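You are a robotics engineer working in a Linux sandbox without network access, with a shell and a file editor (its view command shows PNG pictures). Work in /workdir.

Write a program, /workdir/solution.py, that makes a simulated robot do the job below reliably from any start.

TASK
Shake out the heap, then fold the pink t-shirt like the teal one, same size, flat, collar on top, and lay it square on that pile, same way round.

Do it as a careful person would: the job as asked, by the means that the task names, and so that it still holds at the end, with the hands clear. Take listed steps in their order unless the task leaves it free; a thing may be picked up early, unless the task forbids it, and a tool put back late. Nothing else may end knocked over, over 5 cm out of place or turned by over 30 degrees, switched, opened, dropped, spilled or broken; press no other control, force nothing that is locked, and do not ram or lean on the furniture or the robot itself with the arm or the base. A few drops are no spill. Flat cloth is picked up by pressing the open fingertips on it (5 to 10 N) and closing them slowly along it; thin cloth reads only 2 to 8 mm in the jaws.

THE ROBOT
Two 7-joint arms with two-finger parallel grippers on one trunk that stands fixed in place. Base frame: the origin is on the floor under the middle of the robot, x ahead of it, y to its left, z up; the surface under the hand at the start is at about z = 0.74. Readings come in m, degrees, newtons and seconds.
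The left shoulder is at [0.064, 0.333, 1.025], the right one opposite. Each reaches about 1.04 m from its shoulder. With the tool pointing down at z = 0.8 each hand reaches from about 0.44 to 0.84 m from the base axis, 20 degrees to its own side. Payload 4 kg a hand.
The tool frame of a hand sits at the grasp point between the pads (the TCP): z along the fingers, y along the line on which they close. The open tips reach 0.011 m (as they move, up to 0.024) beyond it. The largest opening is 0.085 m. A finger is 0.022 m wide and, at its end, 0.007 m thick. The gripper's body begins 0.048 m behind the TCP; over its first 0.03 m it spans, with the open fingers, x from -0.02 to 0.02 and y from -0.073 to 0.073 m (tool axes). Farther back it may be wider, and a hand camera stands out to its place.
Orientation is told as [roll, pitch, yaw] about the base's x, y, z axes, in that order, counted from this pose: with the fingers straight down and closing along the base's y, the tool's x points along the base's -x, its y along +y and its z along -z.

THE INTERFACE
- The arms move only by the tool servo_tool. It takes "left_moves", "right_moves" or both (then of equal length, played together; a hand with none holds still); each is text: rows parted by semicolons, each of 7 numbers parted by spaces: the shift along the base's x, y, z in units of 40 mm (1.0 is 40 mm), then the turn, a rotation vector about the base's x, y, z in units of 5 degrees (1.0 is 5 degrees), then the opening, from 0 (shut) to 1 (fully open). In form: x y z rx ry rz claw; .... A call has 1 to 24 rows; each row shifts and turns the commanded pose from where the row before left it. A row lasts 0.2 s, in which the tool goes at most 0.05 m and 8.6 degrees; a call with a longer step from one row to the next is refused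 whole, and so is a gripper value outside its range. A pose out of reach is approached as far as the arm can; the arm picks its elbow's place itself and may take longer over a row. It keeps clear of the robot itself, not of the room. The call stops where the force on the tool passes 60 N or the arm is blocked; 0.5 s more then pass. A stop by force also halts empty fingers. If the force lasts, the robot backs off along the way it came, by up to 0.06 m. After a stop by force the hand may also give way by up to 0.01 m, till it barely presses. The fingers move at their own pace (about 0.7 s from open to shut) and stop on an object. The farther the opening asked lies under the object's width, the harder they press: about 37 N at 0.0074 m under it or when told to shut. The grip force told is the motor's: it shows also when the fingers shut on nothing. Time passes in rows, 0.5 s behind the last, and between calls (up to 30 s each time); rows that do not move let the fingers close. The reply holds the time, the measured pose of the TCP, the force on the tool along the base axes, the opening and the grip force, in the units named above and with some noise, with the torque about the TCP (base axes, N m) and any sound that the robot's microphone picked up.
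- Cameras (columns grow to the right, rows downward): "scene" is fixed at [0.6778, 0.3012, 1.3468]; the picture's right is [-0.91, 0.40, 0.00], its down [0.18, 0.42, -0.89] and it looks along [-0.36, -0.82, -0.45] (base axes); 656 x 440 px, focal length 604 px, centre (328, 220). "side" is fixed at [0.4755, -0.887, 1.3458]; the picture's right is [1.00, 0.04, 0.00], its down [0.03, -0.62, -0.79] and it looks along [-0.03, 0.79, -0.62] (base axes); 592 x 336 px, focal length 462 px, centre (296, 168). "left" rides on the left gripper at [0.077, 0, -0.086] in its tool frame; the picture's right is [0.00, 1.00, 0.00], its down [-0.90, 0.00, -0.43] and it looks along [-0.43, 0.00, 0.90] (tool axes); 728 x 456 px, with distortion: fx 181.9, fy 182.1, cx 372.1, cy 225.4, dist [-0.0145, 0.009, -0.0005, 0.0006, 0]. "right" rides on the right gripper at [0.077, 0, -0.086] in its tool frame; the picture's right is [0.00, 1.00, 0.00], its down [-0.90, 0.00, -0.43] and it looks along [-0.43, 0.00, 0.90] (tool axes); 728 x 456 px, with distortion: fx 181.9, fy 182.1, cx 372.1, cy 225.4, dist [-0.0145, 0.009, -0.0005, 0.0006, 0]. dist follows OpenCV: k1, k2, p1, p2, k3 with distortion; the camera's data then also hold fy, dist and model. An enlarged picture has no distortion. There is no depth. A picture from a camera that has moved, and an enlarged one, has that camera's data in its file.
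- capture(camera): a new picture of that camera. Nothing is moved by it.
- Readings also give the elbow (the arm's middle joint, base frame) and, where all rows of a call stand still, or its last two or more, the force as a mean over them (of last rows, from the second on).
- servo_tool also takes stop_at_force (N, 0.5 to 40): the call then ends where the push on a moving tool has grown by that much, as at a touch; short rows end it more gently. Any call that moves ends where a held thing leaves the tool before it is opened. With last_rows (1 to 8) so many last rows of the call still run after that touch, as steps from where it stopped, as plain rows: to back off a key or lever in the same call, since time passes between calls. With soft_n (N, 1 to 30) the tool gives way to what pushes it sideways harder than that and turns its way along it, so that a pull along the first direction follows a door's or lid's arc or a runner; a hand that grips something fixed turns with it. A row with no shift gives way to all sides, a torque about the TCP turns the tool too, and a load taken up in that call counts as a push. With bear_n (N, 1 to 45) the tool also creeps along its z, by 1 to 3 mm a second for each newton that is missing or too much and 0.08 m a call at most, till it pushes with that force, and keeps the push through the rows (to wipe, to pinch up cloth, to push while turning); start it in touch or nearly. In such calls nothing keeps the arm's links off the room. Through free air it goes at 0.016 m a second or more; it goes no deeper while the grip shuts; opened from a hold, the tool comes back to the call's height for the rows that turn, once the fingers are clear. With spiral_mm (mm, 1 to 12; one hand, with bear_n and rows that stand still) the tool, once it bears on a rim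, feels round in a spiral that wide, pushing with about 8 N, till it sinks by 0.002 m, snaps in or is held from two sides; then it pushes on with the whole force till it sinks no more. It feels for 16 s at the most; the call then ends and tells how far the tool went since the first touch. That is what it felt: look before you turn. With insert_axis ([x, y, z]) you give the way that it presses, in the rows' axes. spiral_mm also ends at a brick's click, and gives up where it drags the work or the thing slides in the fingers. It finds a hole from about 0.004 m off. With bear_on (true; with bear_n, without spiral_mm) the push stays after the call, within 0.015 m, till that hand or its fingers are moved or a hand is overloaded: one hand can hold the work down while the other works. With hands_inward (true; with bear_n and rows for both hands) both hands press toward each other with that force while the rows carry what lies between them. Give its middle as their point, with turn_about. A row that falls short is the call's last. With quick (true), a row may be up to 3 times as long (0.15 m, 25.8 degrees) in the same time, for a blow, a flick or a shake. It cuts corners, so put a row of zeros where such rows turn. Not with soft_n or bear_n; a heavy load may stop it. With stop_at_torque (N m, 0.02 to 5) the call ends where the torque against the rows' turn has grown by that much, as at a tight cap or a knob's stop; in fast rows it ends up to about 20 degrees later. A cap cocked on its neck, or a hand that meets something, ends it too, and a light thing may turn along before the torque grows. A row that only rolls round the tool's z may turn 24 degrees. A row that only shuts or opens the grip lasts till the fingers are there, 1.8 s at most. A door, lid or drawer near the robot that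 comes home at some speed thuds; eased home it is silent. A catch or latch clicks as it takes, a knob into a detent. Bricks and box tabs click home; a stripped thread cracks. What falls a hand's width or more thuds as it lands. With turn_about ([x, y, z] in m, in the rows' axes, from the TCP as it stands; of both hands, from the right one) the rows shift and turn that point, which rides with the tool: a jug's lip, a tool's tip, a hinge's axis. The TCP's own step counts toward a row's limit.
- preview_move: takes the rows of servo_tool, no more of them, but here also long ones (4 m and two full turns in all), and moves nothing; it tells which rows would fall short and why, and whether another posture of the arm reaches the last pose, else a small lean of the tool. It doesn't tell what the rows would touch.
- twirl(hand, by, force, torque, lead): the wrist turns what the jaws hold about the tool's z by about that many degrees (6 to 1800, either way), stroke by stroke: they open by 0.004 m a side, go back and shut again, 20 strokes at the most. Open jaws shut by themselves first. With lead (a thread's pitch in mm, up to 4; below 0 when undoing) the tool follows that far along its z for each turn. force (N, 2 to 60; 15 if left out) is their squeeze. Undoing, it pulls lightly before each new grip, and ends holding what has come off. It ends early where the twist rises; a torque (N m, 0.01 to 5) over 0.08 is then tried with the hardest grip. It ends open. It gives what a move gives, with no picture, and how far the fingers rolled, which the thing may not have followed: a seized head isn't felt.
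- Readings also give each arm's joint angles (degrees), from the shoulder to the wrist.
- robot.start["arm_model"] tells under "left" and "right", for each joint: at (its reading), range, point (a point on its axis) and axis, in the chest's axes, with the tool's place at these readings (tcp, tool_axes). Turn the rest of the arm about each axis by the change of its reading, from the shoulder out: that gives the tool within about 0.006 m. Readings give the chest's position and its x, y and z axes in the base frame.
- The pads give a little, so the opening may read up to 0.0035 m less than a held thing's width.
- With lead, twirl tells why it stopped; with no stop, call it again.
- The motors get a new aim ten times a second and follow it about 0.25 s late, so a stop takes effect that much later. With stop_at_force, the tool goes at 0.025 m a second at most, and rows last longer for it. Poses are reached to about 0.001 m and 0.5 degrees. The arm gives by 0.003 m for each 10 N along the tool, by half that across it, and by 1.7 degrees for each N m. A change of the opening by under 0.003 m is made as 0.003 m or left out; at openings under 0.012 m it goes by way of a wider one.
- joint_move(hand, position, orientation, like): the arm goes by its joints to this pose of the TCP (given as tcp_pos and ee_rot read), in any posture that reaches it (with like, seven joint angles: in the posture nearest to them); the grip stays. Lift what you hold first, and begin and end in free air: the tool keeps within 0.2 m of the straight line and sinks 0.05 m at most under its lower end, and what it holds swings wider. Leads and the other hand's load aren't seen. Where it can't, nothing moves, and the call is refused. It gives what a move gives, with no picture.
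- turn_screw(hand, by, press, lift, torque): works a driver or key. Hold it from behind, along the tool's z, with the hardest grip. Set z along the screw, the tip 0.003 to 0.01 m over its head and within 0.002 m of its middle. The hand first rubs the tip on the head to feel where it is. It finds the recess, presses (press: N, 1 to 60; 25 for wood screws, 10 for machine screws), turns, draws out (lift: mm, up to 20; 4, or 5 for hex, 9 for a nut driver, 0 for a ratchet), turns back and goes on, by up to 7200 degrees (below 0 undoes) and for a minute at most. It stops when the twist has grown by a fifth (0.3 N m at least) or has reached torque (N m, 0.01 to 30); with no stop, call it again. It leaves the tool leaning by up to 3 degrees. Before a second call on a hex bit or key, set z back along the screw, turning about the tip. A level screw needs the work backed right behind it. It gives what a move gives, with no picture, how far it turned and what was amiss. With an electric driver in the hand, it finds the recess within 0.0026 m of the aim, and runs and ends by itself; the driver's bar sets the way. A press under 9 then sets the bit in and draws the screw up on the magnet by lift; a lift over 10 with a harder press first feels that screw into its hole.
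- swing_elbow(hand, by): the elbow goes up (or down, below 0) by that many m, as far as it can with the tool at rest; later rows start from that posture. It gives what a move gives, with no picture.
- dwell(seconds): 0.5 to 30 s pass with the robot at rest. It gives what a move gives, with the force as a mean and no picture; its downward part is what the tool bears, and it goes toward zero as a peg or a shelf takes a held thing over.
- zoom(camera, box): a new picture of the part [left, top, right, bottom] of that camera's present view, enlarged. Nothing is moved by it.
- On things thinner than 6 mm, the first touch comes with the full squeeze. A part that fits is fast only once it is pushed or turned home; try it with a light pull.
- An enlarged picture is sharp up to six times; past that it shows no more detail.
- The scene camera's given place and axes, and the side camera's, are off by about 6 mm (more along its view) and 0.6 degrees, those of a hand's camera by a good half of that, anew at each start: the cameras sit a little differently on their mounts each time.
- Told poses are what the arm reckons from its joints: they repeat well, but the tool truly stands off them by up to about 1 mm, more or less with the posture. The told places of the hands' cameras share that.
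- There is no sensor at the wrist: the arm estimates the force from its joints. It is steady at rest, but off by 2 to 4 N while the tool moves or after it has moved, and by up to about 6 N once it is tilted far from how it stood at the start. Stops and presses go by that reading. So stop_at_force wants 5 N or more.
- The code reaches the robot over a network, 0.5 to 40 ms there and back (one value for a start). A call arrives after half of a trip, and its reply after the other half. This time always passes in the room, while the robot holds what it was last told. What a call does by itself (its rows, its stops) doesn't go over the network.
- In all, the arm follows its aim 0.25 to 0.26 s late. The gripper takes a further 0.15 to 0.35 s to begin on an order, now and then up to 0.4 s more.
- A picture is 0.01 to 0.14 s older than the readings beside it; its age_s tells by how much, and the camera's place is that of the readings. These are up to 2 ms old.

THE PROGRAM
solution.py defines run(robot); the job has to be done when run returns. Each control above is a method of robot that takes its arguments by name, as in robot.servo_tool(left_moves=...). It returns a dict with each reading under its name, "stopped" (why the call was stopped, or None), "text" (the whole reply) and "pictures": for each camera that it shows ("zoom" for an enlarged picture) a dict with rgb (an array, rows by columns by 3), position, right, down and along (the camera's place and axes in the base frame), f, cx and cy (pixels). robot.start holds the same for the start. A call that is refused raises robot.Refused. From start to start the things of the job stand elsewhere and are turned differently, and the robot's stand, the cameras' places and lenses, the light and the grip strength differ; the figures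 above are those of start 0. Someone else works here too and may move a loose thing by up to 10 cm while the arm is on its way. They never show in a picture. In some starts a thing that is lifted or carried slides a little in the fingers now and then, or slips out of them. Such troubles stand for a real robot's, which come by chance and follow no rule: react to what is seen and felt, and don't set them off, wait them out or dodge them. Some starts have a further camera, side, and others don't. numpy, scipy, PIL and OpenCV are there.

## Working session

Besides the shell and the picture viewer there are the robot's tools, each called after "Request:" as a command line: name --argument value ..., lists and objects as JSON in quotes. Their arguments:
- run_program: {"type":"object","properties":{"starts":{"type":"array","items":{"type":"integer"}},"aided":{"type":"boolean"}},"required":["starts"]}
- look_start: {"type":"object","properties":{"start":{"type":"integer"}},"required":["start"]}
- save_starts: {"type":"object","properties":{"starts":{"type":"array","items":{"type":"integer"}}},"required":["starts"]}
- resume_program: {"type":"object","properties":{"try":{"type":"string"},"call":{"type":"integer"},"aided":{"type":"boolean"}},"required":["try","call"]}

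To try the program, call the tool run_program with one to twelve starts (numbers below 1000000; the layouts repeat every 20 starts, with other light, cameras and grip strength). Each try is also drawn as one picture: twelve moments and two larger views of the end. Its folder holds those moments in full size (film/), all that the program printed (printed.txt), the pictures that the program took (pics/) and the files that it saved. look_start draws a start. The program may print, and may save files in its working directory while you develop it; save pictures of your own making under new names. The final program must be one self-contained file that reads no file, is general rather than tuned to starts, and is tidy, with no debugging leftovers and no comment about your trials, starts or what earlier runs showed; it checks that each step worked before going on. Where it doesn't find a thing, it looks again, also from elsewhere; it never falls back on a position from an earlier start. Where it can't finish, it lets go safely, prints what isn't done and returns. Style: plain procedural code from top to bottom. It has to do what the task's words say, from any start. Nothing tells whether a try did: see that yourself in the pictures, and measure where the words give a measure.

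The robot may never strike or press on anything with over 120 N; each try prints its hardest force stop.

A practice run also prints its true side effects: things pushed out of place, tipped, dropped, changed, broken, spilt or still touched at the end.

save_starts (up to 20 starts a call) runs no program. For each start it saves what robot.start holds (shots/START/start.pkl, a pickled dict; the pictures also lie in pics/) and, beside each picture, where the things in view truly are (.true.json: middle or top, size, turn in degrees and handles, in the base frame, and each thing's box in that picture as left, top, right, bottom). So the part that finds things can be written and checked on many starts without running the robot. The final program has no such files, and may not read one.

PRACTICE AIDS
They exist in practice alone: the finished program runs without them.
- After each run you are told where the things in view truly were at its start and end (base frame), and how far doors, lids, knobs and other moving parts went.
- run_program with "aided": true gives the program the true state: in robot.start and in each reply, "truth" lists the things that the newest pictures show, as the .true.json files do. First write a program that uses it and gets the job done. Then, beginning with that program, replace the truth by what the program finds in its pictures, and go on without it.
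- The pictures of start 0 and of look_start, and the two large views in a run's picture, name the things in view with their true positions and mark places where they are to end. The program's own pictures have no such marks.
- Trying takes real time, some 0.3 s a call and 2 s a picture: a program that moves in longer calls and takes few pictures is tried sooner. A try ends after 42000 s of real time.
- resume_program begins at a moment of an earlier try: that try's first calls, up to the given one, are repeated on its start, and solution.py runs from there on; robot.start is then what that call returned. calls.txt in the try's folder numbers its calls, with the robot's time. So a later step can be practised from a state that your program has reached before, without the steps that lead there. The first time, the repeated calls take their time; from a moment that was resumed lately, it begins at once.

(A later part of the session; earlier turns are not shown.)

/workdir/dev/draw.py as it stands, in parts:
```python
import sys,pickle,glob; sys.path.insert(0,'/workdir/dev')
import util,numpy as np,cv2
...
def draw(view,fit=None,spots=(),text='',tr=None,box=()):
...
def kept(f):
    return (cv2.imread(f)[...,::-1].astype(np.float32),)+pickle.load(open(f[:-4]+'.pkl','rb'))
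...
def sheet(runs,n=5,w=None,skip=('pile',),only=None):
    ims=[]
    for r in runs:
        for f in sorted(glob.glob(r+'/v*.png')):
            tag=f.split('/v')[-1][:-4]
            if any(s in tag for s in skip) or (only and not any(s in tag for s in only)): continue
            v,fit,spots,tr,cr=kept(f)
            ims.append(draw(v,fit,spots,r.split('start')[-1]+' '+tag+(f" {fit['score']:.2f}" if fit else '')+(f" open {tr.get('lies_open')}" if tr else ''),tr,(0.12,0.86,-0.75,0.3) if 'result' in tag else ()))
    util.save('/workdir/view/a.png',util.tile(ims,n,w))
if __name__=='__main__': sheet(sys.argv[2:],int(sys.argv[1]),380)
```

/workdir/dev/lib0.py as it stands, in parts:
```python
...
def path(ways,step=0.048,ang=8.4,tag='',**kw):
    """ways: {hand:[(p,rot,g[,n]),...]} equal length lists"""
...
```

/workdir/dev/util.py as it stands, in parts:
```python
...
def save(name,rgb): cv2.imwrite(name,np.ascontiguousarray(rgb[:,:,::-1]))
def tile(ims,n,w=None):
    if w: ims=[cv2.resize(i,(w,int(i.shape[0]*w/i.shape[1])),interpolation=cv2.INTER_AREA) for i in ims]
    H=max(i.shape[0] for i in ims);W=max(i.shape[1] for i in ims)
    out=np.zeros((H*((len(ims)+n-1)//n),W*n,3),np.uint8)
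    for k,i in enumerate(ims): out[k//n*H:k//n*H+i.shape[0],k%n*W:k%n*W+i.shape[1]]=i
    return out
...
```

Request:
run_program --starts '[12,13,14,15,16,17,18,19,20,21,22,23]' --aided true

```text
start 12: the program ran to its end; ended at 326 s after 222 calls; force stops 0; side effects: none; picture: runs/010_start12/film.png
truly, at the start (base frame, m): pink t-shirt middle [0.555, -0.417, 0.783], its own corners (two of the hem, then the upper outer ends) [[0.443, -0.388, 0.742], [0.498, -0.421, 0.741], [0.525, -0.546, 0.751], [0.491, -0.462, 0.741]], the middle of its top edge [0.619, -0.459, 0.763], 13% lying open; folded teal t-shirt middle [0.455, -0.013, 0.769], turned -90.0 degrees; folded grey t-shirt middle [0.472, -0.009, 0.749], turned -92.0 degrees
truly, at the end (base frame, m): pink t-shirt middle [0.345, -0.017, 0.799], its own corners (two of the hem, then the upper outer ends) [[0.576, 0.047, 0.787], [0.55, -0.044, 0.781], [0.307, 0.094, 0.78], [0.354, -0.112, 0.799]], the middle of its top edge [0.281, -0.057, 0.79], 25% lying open; folded teal t-shirt middle [0.455, -0.013, 0.769], turned -90.0 degrees; folded grey t-shirt middle [0.472, -0.009, 0.749], turned -92.0 degrees
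On the pile: it is not square on the pile; a part sticks out or is missing; the collar is not on top in the middle; it is creased
 1204, in run
    crease, avoid, pair = open_further(crease, avoid)
                          ~~~~~~~~~~~~^^^^^^^^^^^^^^^
  File "solution.py", line 936, in open_further
    late(7500)  #D
    ~~~~^^^^^^
  File "solution.py", line 51, in late
    if time.time() - now["t0"] > limit: raise TimeoutError("late")  #D
                                        ^^^^^^^^^^^^^^^^^^^^^^^^^^
TimeoutError: late

Not done: it is not square on the pile; a part sticks out or is missing; the collar is not on top in the middle; it is creased

start 13: the program ran to its end; ended at 361 s after 231 calls; force stops 0; side effects: none; picture: runs/010_start13/film.png
truly, at the start (base frame, m): pink t-shirt middle [0.569, -0.419, 0.783], its own corners (two of the hem, then the upper outer ends) [[0.545, -0.306, 0.742], [0.54, -0.37, 0.741], [0.441, -0.45, 0.751], [0.501, -0.382, 0.741]], the middle of its top edge [0.56, -0.496, 0.763], 13% lying open; folded teal t-shirt middle [0.582, -0.086, 0.769], turned -84.0 degrees; folded grey t-shirt middle [0.596, -0.075, 0.749], turned -87.0 degrees
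truly, at the end (base frame, m): pink t-shirt middle [0.462, -0.103, 0.793], its own corners (two of the hem, then the upper outer ends) [[0.682, -0.009, 0.789], [0.697, -0.074, 0.785], [0.373, -0.018, 0.741], [0.494, -0.157, 0.799]], the middle of its top edge [0.394, -0.137, 0.754], 29% lying open
truly, parts that move: light switch rocker turns from -7 (shut) to 7 (open) degrees: 7 at the start, 7 to 7 on the way, 7 at the end
On the pile: it is not square on the pile; it is too wide or narrow; it is too long or short; a part sticks out or is missing; the collar is not on top in the middle; it is creased
 1204, in run
    crease, avoid, pair = open_further(crease, avoid)
                          ~~~~~~~~~~~~^^^^^^^^^^^^^^^
  File "solution.py", line 936, in open_further
    late(7500)  #D
    ~~~~^^^^^^
  File "solution.py", line 51, in late
    if time.time() - now["t0"] > limit: raise TimeoutError("late")  #D
                                        ^^^^^^^^^^^^^^^^^^^^^^^^^^
TimeoutError: late

Not done: it is not square on the pile; it is too wide or narrow; it is too long or short; a part sticks out or is missing; the collar is not on top in the middle; it is creased

start 14: the program ran to its end; ended at 323 s after 216 calls; force stops 0; side effects: none; picture: runs/010_start14/film.png
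truly, at the start (base frame, m): pink t-shirt middle [0.556, -0.443, 0.783], its own corners (two of the hem, then the upper outer ends) [[0.618, -0.54, 0.742], [0.6, -0.478, 0.741], [0.665, -0.368, 0.751], [0.633, -0.453, 0.741]], the middle of its top edge [0.536, -0.368, 0.763], 13% lying open; folded teal t-shirt middle [0.557, -0.047, 0.769], turned -70.0 degrees; folded grey t-shirt middle [0.567, -0.041, 0.749], turned -73.0 degrees
truly, at the end (base frame, m): pink t-shirt middle [0.444, -0.096, 0.8], its own corners (two of the hem, then the upper outer ends) [[0.645, 0.023, 0.788], [0.645, -0.028, 0.788], [0.358, -0.046, 0.763], [0.422, -0.189, 0.786]], the middle of its top edge [0.478, -0.166, 0.781], 25% lying open; folded teal t-shirt middle [0.557, -0.047, 0.769], turned -70.0 degrees
truly, parts that move: light switch rocker turns from -7 (shut) to 7 (open) degrees: 7 at the start, 7 to 7 on the way, 7 at the end
On the pile: it is not square on the pile; it is too wide or narrow; a part sticks out or is missing; the collar is not on top in the middle; it is creased
 1204, in run
    crease, avoid, pair = open_further(crease, avoid)
                          ~~~~~~~~~~~~^^^^^^^^^^^^^^^
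  File "solution.py", line 936, in open_further
    late(7500)  #D
    ~~~~^^^^^^
  File "solution.py", line 51, in late
    if time.time() - now["t0"] > limit: raise TimeoutError("late")  #D
                                        ^^^^^^^^^^^^^^^^^^^^^^^^^^
TimeoutError: late

Not done: it is not square on the pile; it is too wide or narrow; a part sticks out or is missing; the collar is not on top in the middle; it is creased

start 15: the program ran to its end; ended at 303 s after 169 calls; force stops 0; side effects: none; picture: runs/010_start15/film.png
truly, at the start (base frame, m): pink t-shirt middle [0.552, -0.441, 0.783], its own corners (two of the hem, then the upper outer ends) [[0.583, -0.552, 0.742], [0.584, -0.488, 0.741], [0.678, -0.402, 0.751], [0.622, -0.474, 0.741]], the middle of its top edge [0.555, -0.364, 0.763], 13% lying open; folded teal t-shirt middle [0.542, -0.03, 0.769], turned -101.0 degrees; folded grey t-shirt middle [0.557, -0.027, 0.749], turned -104.0 degrees
truly, at the end (base frame, m): pink t-shirt middle [0.438, -0.53, 0.75], its own corners (two of the hem, then the upper outer ends) [[0.27, -0.207, 0.742], [0.565, -0.223, 0.745], [0.695, -0.721, 0.744], [0.374, -0.707, 0.741]], the middle of its top edge [0.335, -0.787, 0.742], 61% lying open; folded teal t-shirt middle [0.542, -0.03, 0.769], turned -101.0 degrees
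her
    keep("tip" if doubt > 2.2 else "shoulder", seen, fit if crease else None, [spot]); late(7800)  #D
                                                                                       ~~~~^^^^^^
  File "solution.py", line 51, in late
    if time.time() - now["t0"] > limit: raise TimeoutError("late")  #D
                                        ^^^^^^^^^^^^^^^^^^^^^^^^^^
TimeoutError: late

Not done: the shirt is not folded

start 16: the program ran to its end; ended at 302 s after 191 calls; force stops 0; side effects: none; picture: runs/010_start16/film.png
truly, at the start (base frame, m): pink t-shirt middle [0.561, -0.416, 0.783], its own corners (two of the hem, then the upper outer ends) [[0.478, -0.336, 0.742], [0.51, -0.392, 0.741], [0.473, -0.514, 0.751], [0.484, -0.424, 0.741]], the middle of its top edge [0.598, -0.484, 0.763], 13% lying open; folded teal t-shirt middle [0.508, 0.05, 0.769], turned -89.0 degrees; folded grey t-shirt middle [0.525, 0.055, 0.749], turned -91.0 degrees
truly, at the end (base frame, m): pink t-shirt middle [0.477, 0.064, 0.793], its own corners (two of the hem, then the upper outer ends) [[0.646, 0.135, 0.791], [0.614, 0.072, 0.781], [0.546, 0.106, 0.78], [0.535, 0.011, 0.793]], the middle of its top edge [0.64, 0.082, 0.785], 26% lying open; folded teal t-shirt middle [0.508, 0.05, 0.769], turned -89.0 degrees; folded grey t-shirt middle [0.525, 0.055, 0.749], turned -91.0 degrees
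truly, parts that move: light switch rocker turns from -7 (shut) to 7 (open) degrees: 7 at the start, 7 to 7 on the way, 7 at the end
Looking again, because it found no way there; nothing moved
 1204, in run
    crease, avoid, pair = open_further(crease, avoid)
                          ~~~~~~~~~~~~^^^^^^^^^^^^^^^
  File "solution.py", line 936, in open_further
    late(7500)  #D
    ~~~~^^^^^^
  File "solution.py", line 51, in late
    if time.time() - now["t0"] > limit: raise TimeoutError("late")  #D
                                        ^^^^^^^^^^^^^^^^^^^^^^^^^^
TimeoutError: late

Not done: the shirt is not folded

start 17: the program ran to its end; ended at 284 s after 187 calls; force stops 0; side effects: none; picture: runs/010_start17/film.png
truly, at the start (base frame, m): pink t-shirt middle [0.57, -0.42, 0.783], its own corners (two of the hem, then the upper outer ends) [[0.562, -0.305, 0.742], [0.548, -0.368, 0.741], [0.439, -0.434, 0.751], [0.508, -0.374, 0.741]], the middle of its top edge [0.552, -0.495, 0.763], 13% lying open; folded teal t-shirt middle [0.578, 0.038, 0.769], turned -88.0 degrees; folded grey t-shirt middle [0.595, 0.044, 0.749], turned -91.0 degrees
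truly, at the end (base frame, m): pink t-shirt middle [0.484, 0.032, 0.801], its own corners (two of the hem, then the upper outer ends) [[0.712, 0.113, 0.781], [0.693, -0.005, 0.781], [0.428, 0.098, 0.782], [0.494, -0.07, 0.808]], the middle of its top edge [0.477, -0.076, 0.781], 27% lying open; folded teal t-shirt middle [0.578, 0.038, 0.769], turned -88.0 degrees
truly, parts that move: light switch rocker turns from -7 (shut) to 7 (open) degrees: 7 at the start, 7 to 7 on the way, 7 at the end
On the pile: it is not square on the pile; it is too wide or narrow; a part sticks out or is missing; the collar is not on top in the middle; it is creased
 1204, in run
    crease, avoid, pair = open_further(crease, avoid)
                          ~~~~~~~~~~~~^^^^^^^^^^^^^^^
  File "solution.py", line 936, in open_further
    late(7500)  #D
    ~~~~^^^^^^
  File "solution.py", line 51, in late
    if time.time() - now["t0"] > limit: raise TimeoutError("late")  #D
                                        ^^^^^^^^^^^^^^^^^^^^^^^^^^
TimeoutError: late

Not done: it is not square on the pile; it is too wide or narrow; a part sticks out or is missing; the collar is not on top in the middle; it is creased

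start 18: the program ran to its end; ended at 296 s after 191 calls; force stops 0; side effects: none; picture: runs/010_start18/film.png
truly, at the start (base frame, m): pink t-shirt middle [0.558, -0.427, 0.781], its own corners (two of the hem, then the upper outer ends) [[0.677, -0.349, 0.742], [0.571, -0.439, 0.741], [0.551, -0.312, 0.743], [0.662, -0.422, 0.741]], the middle of its top edge [0.462, -0.53, 0.749], 13% lying open; folded teal t-shirt middle [0.54, -0.057, 0.769], turned -73.0 degrees; folded grey t-shirt middle [0.551, -0.049, 0.749], turned -75.0 degrees
truly, at the end (base frame, m): pink t-shirt middle [0.499, -0.434, 0.752], its own corners (two of the hem, then the upper outer ends) [[0.415, -0.267, 0.745], [0.696, -0.252, 0.742], [0.66, -0.664, 0.741], [0.538, -0.387, 0.745]], the middle of its top edge [0.421, -0.392, 0.766], 39% lying open; folded teal t-shirt middle [0.549, -0.044, 0.769], turned -73.0 degrees
Looking again, because stopped in row 3 (right hand): the held thing left the tool; the commanded pose is now the measured one
Looking again, because the cloth is not in the fingers
her
    keep("tip" if doubt > 2.2 else "shoulder", seen, fit if crease else None, [spot]); late(7800)  #D
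                                                                                       ~~~~^^^^^^
  File "solution.py", line 51, in late
    if time.time() - now["t0"] > limit: raise TimeoutError("late")  #D
                                        ^^^^^^^^^^^^^^^^^^^^^^^^^^
TimeoutError: late

Not done: the shirt is not folded

start 19: the program ran to its end; ended at 284 s after 181 calls; force stops 0; side effects: none; picture: runs/010_start19/film.png
truly, at the start (base frame, m): pink t-shirt middle [0.569, -0.44, 0.783], its own corners (two of the hem, then the upper outer ends) [[0.685, -0.431, 0.742], [0.622, -0.418, 0.741], [0.555, -0.309, 0.751], [0.615, -0.377, 0.741]], the middle of its top edge [0.495, -0.422, 0.763], 13% lying open; folded teal t-shirt middle [0.511, 0.013, 0.769], turned -92.0 degrees; folded grey t-shirt middle [0.528, 0.014, 0.749], turned -95.0 degrees
truly, at the end (base frame, m): pink t-shirt middle [0.469, -0.324, 0.763], its own corners (two of the hem, then the upper outer ends) [[0.464, -0.341, 0.791], [0.588, -0.171, 0.742], [0.539, -0.522, 0.742], [0.535, -0.265, 0.79]], the middle of its top edge [0.457, -0.345, 0.764], 24% lying open; folded teal t-shirt middle [0.512, 0.017, 0.769], turned -93.0 degrees; folded grey t-shirt middle [0.528, 0.014, 0.749], turned -95.0 degrees
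Looking again, because stopped in row 3 (right hand): the held thing left the tool; the commanded pose is now the measured one
her
    keep("tip" if doubt > 2.2 else "shoulder", seen, fit if crease else None, [spot]); late(7800)  #D
                                                                                       ~~~~^^^^^^
  File "solution.py", line 51, in late
    if time.time() - now["t0"] > limit: raise TimeoutError("late")  #D
                                        ^^^^^^^^^^^^^^^^^^^^^^^^^^
TimeoutError: late

Not done: the shirt is not folded

start 20: the program ran to its end; ended at 350 s after 225 calls; force stops 0; side effects: none; picture: runs/010_start20/film.png
truly, at the start (base frame, m): pink t-shirt middle [0.567, -0.441, 0.783], its own corners (two of the hem, then the upper outer ends) [[0.682, -0.456, 0.742], [0.623, -0.431, 0.741], [0.58, -0.311, 0.751], [0.625, -0.389, 0.741]], the middle of its top edge [0.498, -0.409, 0.763], 13% lying open; folded teal t-shirt middle [0.568, -0.032, 0.769], turned -89.0 degrees; folded grey t-shirt middle [0.585, -0.027, 0.749], turned -92.0 degrees
truly, at the end (base frame, m): pink t-shirt middle [0.474, -0.019, 0.802], its own corners (two of the hem, then the upper outer ends) [[0.704, 0.066, 0.781], [0.676, -0.076, 0.786], [0.436, 0.048, 0.788], [0.505, -0.12, 0.84]], the middle of its top edge [0.445, -0.153, 0.791], 25% lying open; folded teal t-shirt middle [0.574, -0.012, 0.769], turned -91.0 degrees
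truly, parts that move: light switch rocker turns from -7 (shut) to 7 (open) degrees: 7 at the start, 7 to 7 on the way, 7 at the end
On the pile: it is not square on the pile; it is too wide or narrow; a part sticks out or is missing; the collar is not on top in the middle; it is creased
 1204, in run
    crease, avoid, pair = open_further(crease, avoid)
                          ~~~~~~~~~~~~^^^^^^^^^^^^^^^
  File "solution.py", line 936, in open_further
    late(7500)  #D
    ~~~~^^^^^^
  File "solution.py", line 51, in late
    if time.time() - now["t0"] > limit: raise TimeoutError("late")  #D
                                        ^^^^^^^^^^^^^^^^^^^^^^^^^^
TimeoutError: late

Not done: it is not square on the pile; it is too wide or narrow; a part sticks out or is missing; the collar is not on top in the middle; it is creased

start 21: the program ran to its end; ended at 361 s after 225 calls; force stops 0; side effects: none; picture: runs/010_start21/film.png
truly, at the start (base frame, m): pink t-shirt middle [0.562, -0.433, 0.781], its own corners (two of the hem, then the upper outer ends) [[0.426, -0.475, 0.742], [0.552, -0.418, 0.741], [0.535, -0.545, 0.743], [0.46, -0.408, 0.741]], the middle of its top edge [0.682, -0.361, 0.749], 13% lying open; folded teal t-shirt middle [0.497, -0.029, 0.769], turned -98.0 degrees; folded grey t-shirt middle [0.513, -0.03, 0.749], turned -101.0 degrees
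truly, at the end (base frame, m): pink t-shirt middle [0.585, -0.616, 0.75], its own corners (two of the hem, then the upper outer ends) [[0.559, -0.299, 0.768], [0.664, -0.31, 0.742], [0.78, -0.733, 0.741], [0.585, -0.83, 0.768]], the middle of its top edge [0.512, -0.898, 0.742], 64% lying open; folded teal t-shirt middle [0.497, -0.029, 0.769], turned -98.0 degrees; folded grey t-shirt middle [0.513, -0.03, 0.749], turned -101.0 degrees
her
    keep("tip" if doubt > 2.2 else "shoulder", seen, fit if crease else None, [spot]); late(7800)  #D
                                                                                       ~~~~^^^^^^
  File "solution.py", line 51, in late
    if time.time() - now["t0"] > limit: raise TimeoutError("late")  #D
                                        ^^^^^^^^^^^^^^^^^^^^^^^^^^
TimeoutError: late

Not done: the shirt is not folded

start 22: the program ran to its end; ended at 290 s after 199 calls; force stops 0; side effects: none; picture: runs/010_start22/film.png
truly, at the start (base frame, m): pink t-shirt middle [0.562, -0.433, 0.781], its own corners (two of the hem, then the upper outer ends) [[0.425, -0.474, 0.742], [0.552, -0.418, 0.741], [0.535, -0.545, 0.743], [0.46, -0.408, 0.741]], the middle of its top edge [0.682, -0.362, 0.749], 13% lying open; folded teal t-shirt middle [0.552, -0.091, 0.769], turned -67.0 degrees; folded grey t-shirt middle [0.562, -0.088, 0.749], turned -70.0 degrees
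truly, at the end (base frame, m): pink t-shirt middle [0.447, -0.134, 0.787], its own corners (two of the hem, then the upper outer ends) [[0.422, -0.217, 0.796], [0.332, -0.064, 0.742], [0.536, -0.052, 0.783], [0.565, -0.115, 0.785]], the middle of its top edge [0.654, -0.045, 0.781], 30% lying open; folded teal t-shirt middle [0.552, -0.091, 0.769], turned -67.0 degrees
truly, parts that move: light switch rocker turns from -7 (shut) to 7 (open) degrees: 7 at the start, 7 to 7 on the way, 7 at the end
On the pile: it is not square on the pile; it is too long or short; a part sticks out or is missing
 1204, in run
    crease, avoid, pair = open_further(crease, avoid)
                          ~~~~~~~~~~~~^^^^^^^^^^^^^^^
  File "solution.py", line 936, in open_further
    late(7500)  #D
    ~~~~^^^^^^
  File "solution.py", line 51, in late
    if time.time() - now["t0"] > limit: raise TimeoutError("late")  #D
                                        ^^^^^^^^^^^^^^^^^^^^^^^^^^
TimeoutError: late

Not done: it is not square on the pile; it is too long or short; a part sticks out or is missing

start 23: the program ran to its end; ended at 295 s after 197 calls; force stops 0; side effects: none; picture: runs/010_start23/film.png
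truly, at the start (base frame, m): pink t-shirt middle [0.548, -0.435, 0.783], its own corners (two of the hem, then the upper outer ends) [[0.511, -0.544, 0.742], [0.547, -0.491, 0.741], [0.674, -0.472, 0.751], [0.588, -0.501, 0.741]], the middle of its top edge [0.593, -0.373, 0.763], 13% lying open; folded teal t-shirt middle [0.526, -0.009, 0.769], turned -104.0 degrees; folded grey t-shirt middle [0.541, -0.004, 0.749], turned -107.0 degrees
truly, at the end (base frame, m): pink t-shirt middle [0.422, 0.007, 0.801], its own corners (two of the hem, then the upper outer ends) [[0.66, 0.03, 0.799], [0.607, -0.053, 0.781], [0.401, 0.099, 0.78], [0.436, -0.095, 0.811]], the middle of its top edge [0.376, -0.074, 0.781], 25% lying open; folded teal t-shirt middle [0.526, -0.009, 0.769], turned -104.0 degrees
On the pile: it is not square on the pile; a part sticks out or is missing; the collar is not on top in the middle; it is creased
 1204, in run
    crease, avoid, pair = open_further(crease, avoid)
                          ~~~~~~~~~~~~^^^^^^^^^^^^^^^
  File "solution.py", line 936, in open_further
    late(7500)  #D
    ~~~~^^^^^^
  File "solution.py", line 51, in late
    if time.time() - now["t0"] > limit: raise TimeoutError("late")  #D
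                                        ^^^^^^^^^^^^^^^^^^^^^^^^^^
TimeoutError: late

Not done: it is not square on the pile; a part sticks out or is missing; the collar is not on top in the middle; it is creased
```

```bash
cd /workdir; for k in 12 13 14 15 16 17 18 19 20 21 22 23; do echo "=== $k"; grep -v "^\[\|^     [lr]:\|pic\|follow pile\|  fit\|span\|SHORT 0.02\|felt\|  pile\|File\|\^\^\|~~" runs/010_start$k/log.txt | sed "s/{'name.*lies_open/ open/; s/np.complex128//g; s/np.float64//g; s/\([0-9]\.[0-9][0-9][0-9]\)[0-9]*/\1/g" | grep -v "_pile\|_hover\|side holds\|  flat\|^    [a-z]" | cut -c1-150; done
```

```text
=== 12
  kept 03_tip area 0.039  open': 0.13, 'neck': [0.619, -0.459, 0.763]}
  length 0.58
  tip (0.48-0.282j) (0.296-0.955j)
  kept 04_tip area 0.145  open': 0.42, 'neck': [0.526, -0.435, 0.742]}
  length 0.832
  tip (0.469-0.341j) (0.186-0.983j)
  kept 05_side area 0.235  open': 0.68, 'neck': [0.33, -0.809, 0.742]}
  kept 06_fold_side area 0.291  open': 0.83, 'neck': [0.417, -0.877, 0.742]}
     SHORT 0.014 []
     SHORT 0.015 []
  kept 07_half area 0.249  open': 0.71, 'neck': [0.507, -0.904, 0.742]}
  first fold: collar 0.814 0.104 -5.157 length 0.672 true 0.105
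  kept 08_side area 0.249  open': 0.71, 'neck': [0.507, -0.904, 0.742]}
  again ['left', 'right']
  kept 09_fold_side area 0.282  open': 0.81, 'neck': [0.391, -0.86, 0.742]}
  kept 10_half area 0.259  open': 0.75, 'neck': [0.508, -0.924, 0.742]}
  first fold: collar 0.764 0.13 -2.435 length 0.672 true 0.131
  slid 0.713 (0.001+0.028j) -0.0
  slid 0.725 (0.038+0.034j) -0.955
  kept 13_lift area 0.125  open': 0.36, 'neck': [0.483, -0.271, 0.76]}
  package: lower 0.286 upper 0.308 length 0.386 hem off 0.045
  lay {'along': (-0.039), 'held': (-0.005), 'loose': (0.005)}
  kept 14_result area 0.09  open': 0.25, 'neck': [0.281, -0.057, 0.79]}
  result [-0.058  0.076  0.008  0.008] out 0.044 -0.039 turn -0.637 collar 0.458 0.012 0.434 creased 0.07 ['it is not square on the pile', 'a part sti
Traceback (most recent call last):
TimeoutError: late

=== 13
  kept 03_tip area 0.04  open': 0.13, 'neck': [0.56, -0.496, 0.763]}
  length 0.608
  tip (0.494-0.351j) (-0.28-0.96j)
  kept 04_tip area 0.132  open': 0.38, 'neck': [0.571, -0.431, 0.746]}
  length 0.804
  tip (0.356-0.449j) (0.512-0.859j)
  kept 05_shoulder area 0.22  open': 0.61, 'neck': [0.583, -0.621, 0.742]}
  length 0.72
  tip (0.499-0.384j) (0.264-0.964j)
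  kept 06_shoulder area 0.237  open': 0.66, 'neck': [0.527, -0.605, 0.742]}
  length 0.68
  tip (0.366-0.367j) (0.517-0.856j)
  kept 07_side area 0.2  open': 0.56, 'neck': [0.38, -0.831, 0.742]}
  kept 08_fold_side area 0.292  open': 0.8, 'neck': [0.451, -0.991, 0.742]}
     SHORT 0.013 []
     SHORT 0.014 []
  again ['right']
  kept 09_half area 0.256  open': 0.71, 'neck': [0.491, -0.969, 0.742]}
  first fold: collar 0.874 0.126 -3.581 length 0.655 true 0.13
  again ['right']
  slid 0.881 (-0.029+0.049j) -2.706
  slid 0.708 (-0.037+0.081j) -4.615
  kept 12_lift area 0.138  open': 0.4, 'neck': [0.385, -0.327, 0.767]}
  package: lower 0.274 upper 0.3 length 0.398 hem off 0.048
  lay {'along': (-0.051), 'held': (-0.005), 'loose': (0.005)}
  kept 13_result area 0.101  open': 0.29, 'neck': [0.394, -0.137, 0.754]}
  result [-0.054  0.077  0.015  0.027] out 0.037 -0.029 turn 1.783 collar 0.482 -0.011 0.357 creased 0.076 ['it is not square on the pile', 'it is too
Traceback (most recent call last):
TimeoutError: late

=== 14
  kept 03_tip area 0.04  open': 0.13, 'neck': [0.536, -0.368, 0.763]}
  length 0.308
  kept 04_tip area 0.057  open': 0.17, 'neck': [0.438, -0.546, 0.745]}
  length 0.624
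  tip (0.471-0.339j) (0.504-0.864j)
  kept 05_shoulder area 0.24  open': 0.67, 'neck': [0.652, -0.592, 0.742]}
  length 0.82
  tip (0.379-0.427j) (0.492-0.871j)
  kept 06_side area 0.217  open': 0.62, 'neck': [0.33, -0.871, 0.742]}
  kept 07_side area 0.285  open': 0.81, 'neck': [0.419, -0.941, 0.742]}
     SHORT 0.014 []
     SHORT 0.015 []
  kept 08_fold_side area 0.291  open': 0.82, 'neck': [0.387, -0.946, 0.742]}
  kept 09_half area 0.259  open': 0.73, 'neck': [0.496, -0.98, 0.742]}
  first fold: collar 0.795 0.128 -1.576 length 0.67 true 0.132
  slid 0.733 (-0.024+0.038j) -3.661
  slid 0.702 (0.014+0.056j) -5.252
  kept 12_lift area 0.128  open': 0.37, 'neck': [0.408, -0.368, 0.766]}
  package: lower 0.284 upper 0.315 length 0.388 hem off 0.034
     SHORT 0.012 []
     SHORT 0.013 []
  lay {'along': (-0.041), 'held': (-0.005), 'loose': (0.005)}
  kept 13_result area 0.086  open': 0.25, 'neck': [0.478, -0.166, 0.781]}
  result [-0.063  0.072  0.     0.029] out 0.038 -0.049 turn -0.509 collar 0.508 0.01 0.372 creased 0.079 ['it is not square on the pile', 'it is too 
Traceback (most recent call last):
TimeoutError: late

=== 15
  kept 03_tip area 0.04  open': 0.13, 'neck': [0.555, -0.364, 0.763]}
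  length 0.636
  tip (0.391-0.323j) (0.237-0.971j)
  kept 04_tip area 0.107  open': 0.32, 'neck': [0.68, -0.273, 0.795]}
  length 0.816
  tip (0.464-0.34j) (0.62-0.785j)
  kept 05_shoulder area 0.196  open': 0.56, 'neck': [0.536, -0.279, 0.742]}
  length 0.748
  tip (0.425-0.388j) (0.514-0.858j)
  kept 06_tip area 0.099  open': 0.3, 'neck': [0.608, -0.702, 0.785]}
  length 0.792
  tip (0.41-0.4j) (0.486-0.874j)
  kept 07_tip area 0.12  open': 0.36, 'neck': [0.553, -0.745, 0.785]}
  length 0.716
  tip (0.399-0.332j) (0.504-0.864j)
  kept 08_side area 0.213  open': 0.61, 'neck': [0.463, -0.807, 0.742]}
  kept 09_tip area 0.21  open': 0.61, 'neck': [0.335, -0.787, 0.742]}
Traceback (most recent call last):
TimeoutError: late

=== 16
  kept 03_tip area 0.04  open': 0.13, 'neck': [0.598, -0.484, 0.763]}
  length 0.564
  kept 04_tip area 0.088  open': 0.28, 'neck': [0.555, -0.569, 0.742]}
  length 0.688
  tip (0.432-0.224j) (0.18-0.984j)
  kept 05_shoulder area 0.231  open': 0.64, 'neck': [0.593, -0.57, 0.742]}
  length 0.716
  tip (0.446-0.341j) (0.407-0.913j)
  kept 06_side area 0.229  open': 0.64, 'neck': [0.333, -0.763, 0.742]}
     SHORT 0.012 []
     SHORT 0.013 []
  kept 07_fold_side area 0.291  open': 0.81, 'neck': [0.423, -0.855, 0.742]}
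     SHORT 0.013 []
     SHORT 0.013 []
  kept 08_half area 0.263  open': 0.74, 'neck': [0.525, -0.902, 0.742]}
  first fold: collar 0.731 0.135 -5.73 length 0.668 true 0.122
  slid 0.735 (-0.021+0.051j) -4.775
  slid 0.663 (-0.019+0.085j) -9.39
  kept 11_lift area 0.129  open': 0.37, 'neck': [0.435, -0.222, 0.756]}
  package: lower 0.285 upper 0.326 length 0.387 hem off 0.024
     SHORT 0.012 []
     SHORT 0.015 []
  lay {'along': (-0.040), 'held': (-0.005), 'loose': (0.005)}
REFUSED joint_move it found no way there; nothing moved
TROUBLE it found no way there; nothing moved
Traceback (most recent call last):
TimeoutError: late

=== 17
  kept 03_tip area 0.038  open': 0.13, 'neck': [0.552, -0.495, 0.763]}
  length 0.552
  kept 04_tip area 0.086  open': 0.29, 'neck': [0.444, -0.514, 0.768]}
  length 0.76
  tip (0.467-0.362j) (0.464-0.886j)
  kept 05_side area 0.202  open': 0.59, 'neck': [0.401, -0.848, 0.742]}
     SHORT 0.016 []
     SHORT 0.016 []
  kept 06_side area 0.282  open': 0.81, 'neck': [0.404, -0.893, 0.742]}
  kept 07_fold_side area 0.28  open': 0.82, 'neck': [0.406, -0.871, 0.742]}
  kept 08_half area 0.256  open': 0.74, 'neck': [0.533, -0.905, 0.742]}
  first fold: collar 0.806 0.144 -0.0 length 0.658 true 0.139
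  slid 0.75 (0.011+0.029j) -1.91
  slid 0.691 (0.057+0.027j) -1.273
  kept 11_lift area 0.13  open': 0.38, 'neck': [0.468, -0.363, 0.759]}
  package: lower 0.297 upper 0.312 length 0.375 hem off 0.069
  lay {'along': (-0.028), 'held': (6.374e-05), 'loose': (-6.374e-05)}
  kept 12_result area 0.097  open': 0.27, 'neck': [0.477, -0.076, 0.781]}
  result [-0.04   0.045  0.017  0.011] out 0.037 -0.023 turn -3.947 collar 0.42 0.024 0.401 creased 0.113 ['it is not square on the pile', 'it is too 
Traceback (most recent call last):
TimeoutError: late

=== 18
  kept 03_tip area 0.042  open': 0.13, 'neck': [0.462, -0.53, 0.749]}
     SHORT 0.631 ['stopped in row 3 (right hand): the held thing left the tool; the commanded pose is now the measured one']
TROUBLE stopped in row 3 (right hand): the held thing left the tool; the commanded pose is now the measured one
  kept 04_tip area 0.045  open': 0.14, 'neck': [0.474, -0.565, 0.749]}
  length 0.572
  kept 05_tip area 0.069  open': 0.25, 'neck': [0.478, -0.998, 0.768]}
  length 0.676
  tip (0.411-0.344j) (0.588-0.809j)
  kept 06_shoulder area 0.173  open': 0.49, 'neck': [0.505, -0.373, 0.742]}
  length 0.732
  tip (0.523-0.411j) (0.107-0.994j)
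  kept 07_side area 0.178  open': 0.51, 'neck': [0.542, -0.892, 0.742]}
  kept 08_fold_side area 0.272  open': 0.76, 'neck': [0.414, -0.917, 0.742]}
     SHORT 0.016 []
     SHORT 0.016 []
  again ['right']
  kept 09_half area 0.25  open': 0.71, 'neck': [0.502, -0.929, 0.742]}
  first fold: collar 0.813 0.129 -3.581 length 0.63 true 0.129
  slid 0.711 (-0.016+0.042j) -5.093
  slid 0.526 (0.019+0.049j) -6.048
TROUBLE the cloth is not in the fingers
  kept 12_tip area 0.13  open': 0.39, 'neck': [0.421, -0.392, 0.766]}
Traceback (most recent call last):
TimeoutError: late

=== 19
  kept 03_tip area 0.039  open': 0.13, 'neck': [0.495, -0.422, 0.763]}
  length 0.676
  tip (0.469-0.334j) (-0.111-0.994j)
  kept 04_tip area 0.123  open': 0.36, 'neck': [0.46, -0.458, 0.748]}
  length 0.86
  tip (0.41-0.408j) (0.722-0.692j)
  kept 05_side area 0.213  open': 0.61, 'neck': [0.356, -0.788, 0.742]}
  kept 06_side area 0.291  open': 0.82, 'neck': [0.41, -0.895, 0.742]}
  kept 07_fold_side area 0.286  open': 0.81, 'neck': [0.402, -0.871, 0.742]}
  kept 08_half area 0.262  open': 0.73, 'neck': [0.504, -0.921, 0.742]}
  first fold: collar 0.739 0.125 -3.724 length 0.682 true 0.122
  slid 0.715 (-0.025+0.052j) -4.615
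  slid 0.653 0.081j -7.799
  kept 11_lift area 0.13  open': 0.38, 'neck': [0.416, -0.281, 0.768]}
  package: lower 0.282 upper 0.317 length 0.39 hem off 0.032
     SHORT 0.012 []
     SHORT 0.493 ['stopped in row 3 (right hand): the held thing left the tool; the commanded pose is now the measured one']
TROUBLE stopped in row 3 (right hand): the held thing left the tool; the commanded pose is now the measured one
  kept 12_tip area 0.075  open': 0.24, 'neck': [0.457, -0.345, 0.764]}
Traceback (most recent call last):
TimeoutError: late

=== 20
  kept 03_tip area 0.041  open': 0.13, 'neck': [0.498, -0.409, 0.763]}
  length 0.7
  tip (0.507-0.368j) (0.07-0.998j)
  kept 04_tip area 0.12  open': 0.35, 'neck': [0.625, -0.379, 0.75]}
  length 0.736
  tip (0.434-0.369j) (0.538-0.843j)
  kept 05_tip area 0.116  open': 0.34, 'neck': [0.455, -0.387, 0.751]}
  length 0.856
  tip (0.482-0.403j) (0.199-0.98j)
  kept 06_side area 0.218  open': 0.64, 'neck': [0.345, -0.813, 0.742]}
  kept 07_side area 0.284  open': 0.81, 'neck': [0.425, -0.849, 0.742]}
  kept 08_fold_side area 0.301  open': 0.86, 'neck': [0.465, -0.872, 0.742]}
     SHORT 0.012 []
     SHORT 0.013 []
  kept 09_half area 0.249  open': 0.71, 'neck': [0.521, -0.91, 0.742]}
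  first fold: collar 0.712 0.139 -2.722 length 0.649 true 0.139
  slid 0.771 (0.029+0.047j) -5.73
  slid 0.634 (0.075+0.061j) -9.072
  kept 12_lift area 0.131  open': 0.38, 'neck': [0.498, -0.304, 0.759]}
  package: lower 0.278 upper 0.308 length 0.394 hem off 0.058
  lay {'along': (-0.047), 'held': (-0.002), 'loose': (0.002)}
  kept 13_result area 0.089  open': 0.25, 'neck': [0.445, -0.153, 0.791]}
  result [-0.044  0.044  0.012  0.019] out 0.033 -0.042 turn -0.0 collar 0.463 -0.005 0.267 creased 0.065 ['it is not square on the pile', 'it is too 
Traceback (most recent call last):
TimeoutError: late

=== 21
  kept 03_tip area 0.042  open': 0.13, 'neck': [0.682, -0.361, 0.749]}
  length 0.604
  tip (0.381-0.33j) (0.405-0.915j)
  kept 04_side area 0.156  open': 0.45, 'neck': [0.628, -0.859, 0.751]}
  kept 05_side area 0.21  open': 0.6, 'neck': [0.251, -0.865, 0.756]}
     SHORT 0.019 []
     SHORT 0.019 []
  again ['left']
  kept 06_side area 0.294  open': 0.82, 'neck': [0.437, -0.884, 0.744]}
  kept 07_side area 0.3  open': 0.85, 'neck': [0.421, -0.905, 0.742]}
  kept 08_shoulder area 0.297  open': 0.85, 'neck': [0.42, -0.899, 0.742]}
  length 0.708
  tip (0.51-0.276j) (0.488-0.873j)
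  kept 09_side area 0.167  open': 0.47, 'neck': [0.612, -0.793, 0.741]}
  kept 10_side area 0.263  open': 0.74, 'neck': [0.366, -0.842, 0.742]}
     SHORT 0.014 []
     SHORT 0.014 []
  kept 11_fold_side area 0.265  open': 0.75, 'neck': [0.393, -0.879, 0.742]}
     SHORT 0.014 []
     SHORT 0.015 []
  kept 12_half area 0.222  open': 0.64, 'neck': [0.512, -0.898, 0.742]}
  first fold: collar 0.744 0.107 1.003 length 0.643 true 0.113
  kept 13_shoulder area 0.222  open': 0.64, 'neck': [0.512, -0.898, 0.742]}
Traceback (most recent call last):
TimeoutError: late

=== 22
  kept 03_tip area 0.041  open': 0.13, 'neck': [0.682, -0.362, 0.749]}
  length 0.612
  tip (0.351-0.409j) (0.314-0.949j)
  kept 04_side area 0.148  open': 0.43, 'neck': [0.597, -0.99, 0.756]}
     SHORT 0.015 []
     SHORT 0.015 []
  kept 05_shoulder area 0.214  open': 0.62, 'neck': [0.252, -0.974, 0.766]}
  length 0.86
  tip (0.394-0.503j) (0.422-0.907j)
  kept 06_side area 0.198  open': 0.58, 'neck': [0.316, -0.94, 0.742]}
  kept 07_fold_side area 0.293  open': 0.83, 'neck': [0.416, -0.985, 0.742]}
  kept 08_half area 0.256  open': 0.74, 'neck': [0.452, -1.02, 0.742]}
  first fold: collar 0.8 0.128 -3.867 length 0.654 true 0.127
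  slid 0.793 (-0.022+0.054j) -5.411
  slid 0.695 (-0.026+0.083j) -8.913
  kept 11_lift area 0.127  open': 0.37, 'neck': [0.332, -0.397, 0.763]}
  package: lower 0.28 upper 0.313 length 0.392 hem off 0.02
     SHORT 0.013 []
     SHORT 0.012 []
  lay {'along': (-0.045), 'held': (-0.005), 'loose': (0.005)}
  kept 12_result area 0.105  open': 0.3, 'neck': [0.654, -0.045, 0.781]}
  result [-0.048  0.108  0.009  0.005] out 0.059 -0.021 turn -0.127 collar 0.758 0.003 1.0 creased 0.002 ['it is not square on the pile', 'it is too l
Traceback (most recent call last):
TimeoutError: late

=== 23
  kept 03_tip area 0.036  open': 0.13, 'neck': [0.593, -0.373, 0.763]}
  length 0.728
  tip (0.361-0.285j) (0.429-0.903j)
  kept 04_shoulder area 0.22  open': 0.63, 'neck': [0.562, -0.6, 0.746]}
  length 0.808
  tip (0.464-0.3j) (-0.062-0.998j)
  kept 05_side area 0.221  open': 0.64, 'neck': [0.328, -0.794, 0.742]}
  no fold hold left (0.537-0.182j) False True
  kept 06_side area 0.288  open': 0.83, 'neck': [0.395, -0.819, 0.742]}
  kept 07_fold_side area 0.262  open': 0.75, 'neck': [0.398, -0.909, 0.742]}
  kept 08_half area 0.262  open': 0.75, 'neck': [0.52, -0.912, 0.742]}
  first fold: collar 0.717 0.129 -2.149 length 0.664 true 0.127
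  slid 0.726 (0.018+0.036j) -4.775
  slid 0.583 (0.061+0.037j) -5.093
  kept 11_lift area 0.133  open': 0.38, 'neck': [0.487, -0.35, 0.772]}
  package: lower 0.297 upper 0.313 length 0.375 hem off 0.07
  lay {'along': (-0.028), 'held': (-0.005), 'loose': (0.005)}
  kept 12_result area 0.091  open': 0.25, 'neck': [0.376, -0.074, 0.781]}
  result [-0.052  0.063  0.011  0.002] out 0.038 -0.037 turn 0.382 collar 0.412 0.01 0.368 creased 0.093 ['it is not square on the pile', 'a part stic
Traceback (most recent call last):
TimeoutError: late
```

```bash
cd /workdir; cat > dev/sheet.py <<'EOF'
import sys,glob; sys.path.insert(0,'/workdir/dev')
import draw,util,cv2,numpy as np
# usage: sheet.py N W tags(comma) box runs...
n,w,tags=int(sys.argv[1]),int(sys.argv[2]),sys.argv[3].split(',')
ims=[]
for r in sys.argv[4:]:
    for f in sorted(glob.glob(r+'/v*.png')):
        tag=f.split('/v')[-1][:-4]
        if tags!=['all'] and not any(tag[3:]==s for s in tags) or tag[3:]=='pile': continue
        v,fit,spots,tr,cr=draw.kept(f)
        box=(0.2,0.86,-0.42,0.34) if 'result' in tag else (0.2,0.86,-0.86,-0.1) if tag[3:] in('hover','lift') else (0.12,0.86,-1.15,-0.1)
        im=draw.draw(v,fit,spots,'',tr,box); im=cv2.resize(im,(w,int(im.shape[0]*w/im.shape[1])),interpolation=cv2.INTER_AREA)
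        cv2.putText(im,r.split('start')[-1]+' '+tag+(f" {fit['score']:.2f}" if fit else ''),(3,im.shape[0]-6),0,0.5,(255,255,0),1); ims.append(im)
util.save('/workdir/view/a.png',util.tile(ims,n))
EOF
python3 dev/sheet.py 5 380 half,hover,lift,result runs/010_start{12,13,14,16}
```

```text
(no output)
```

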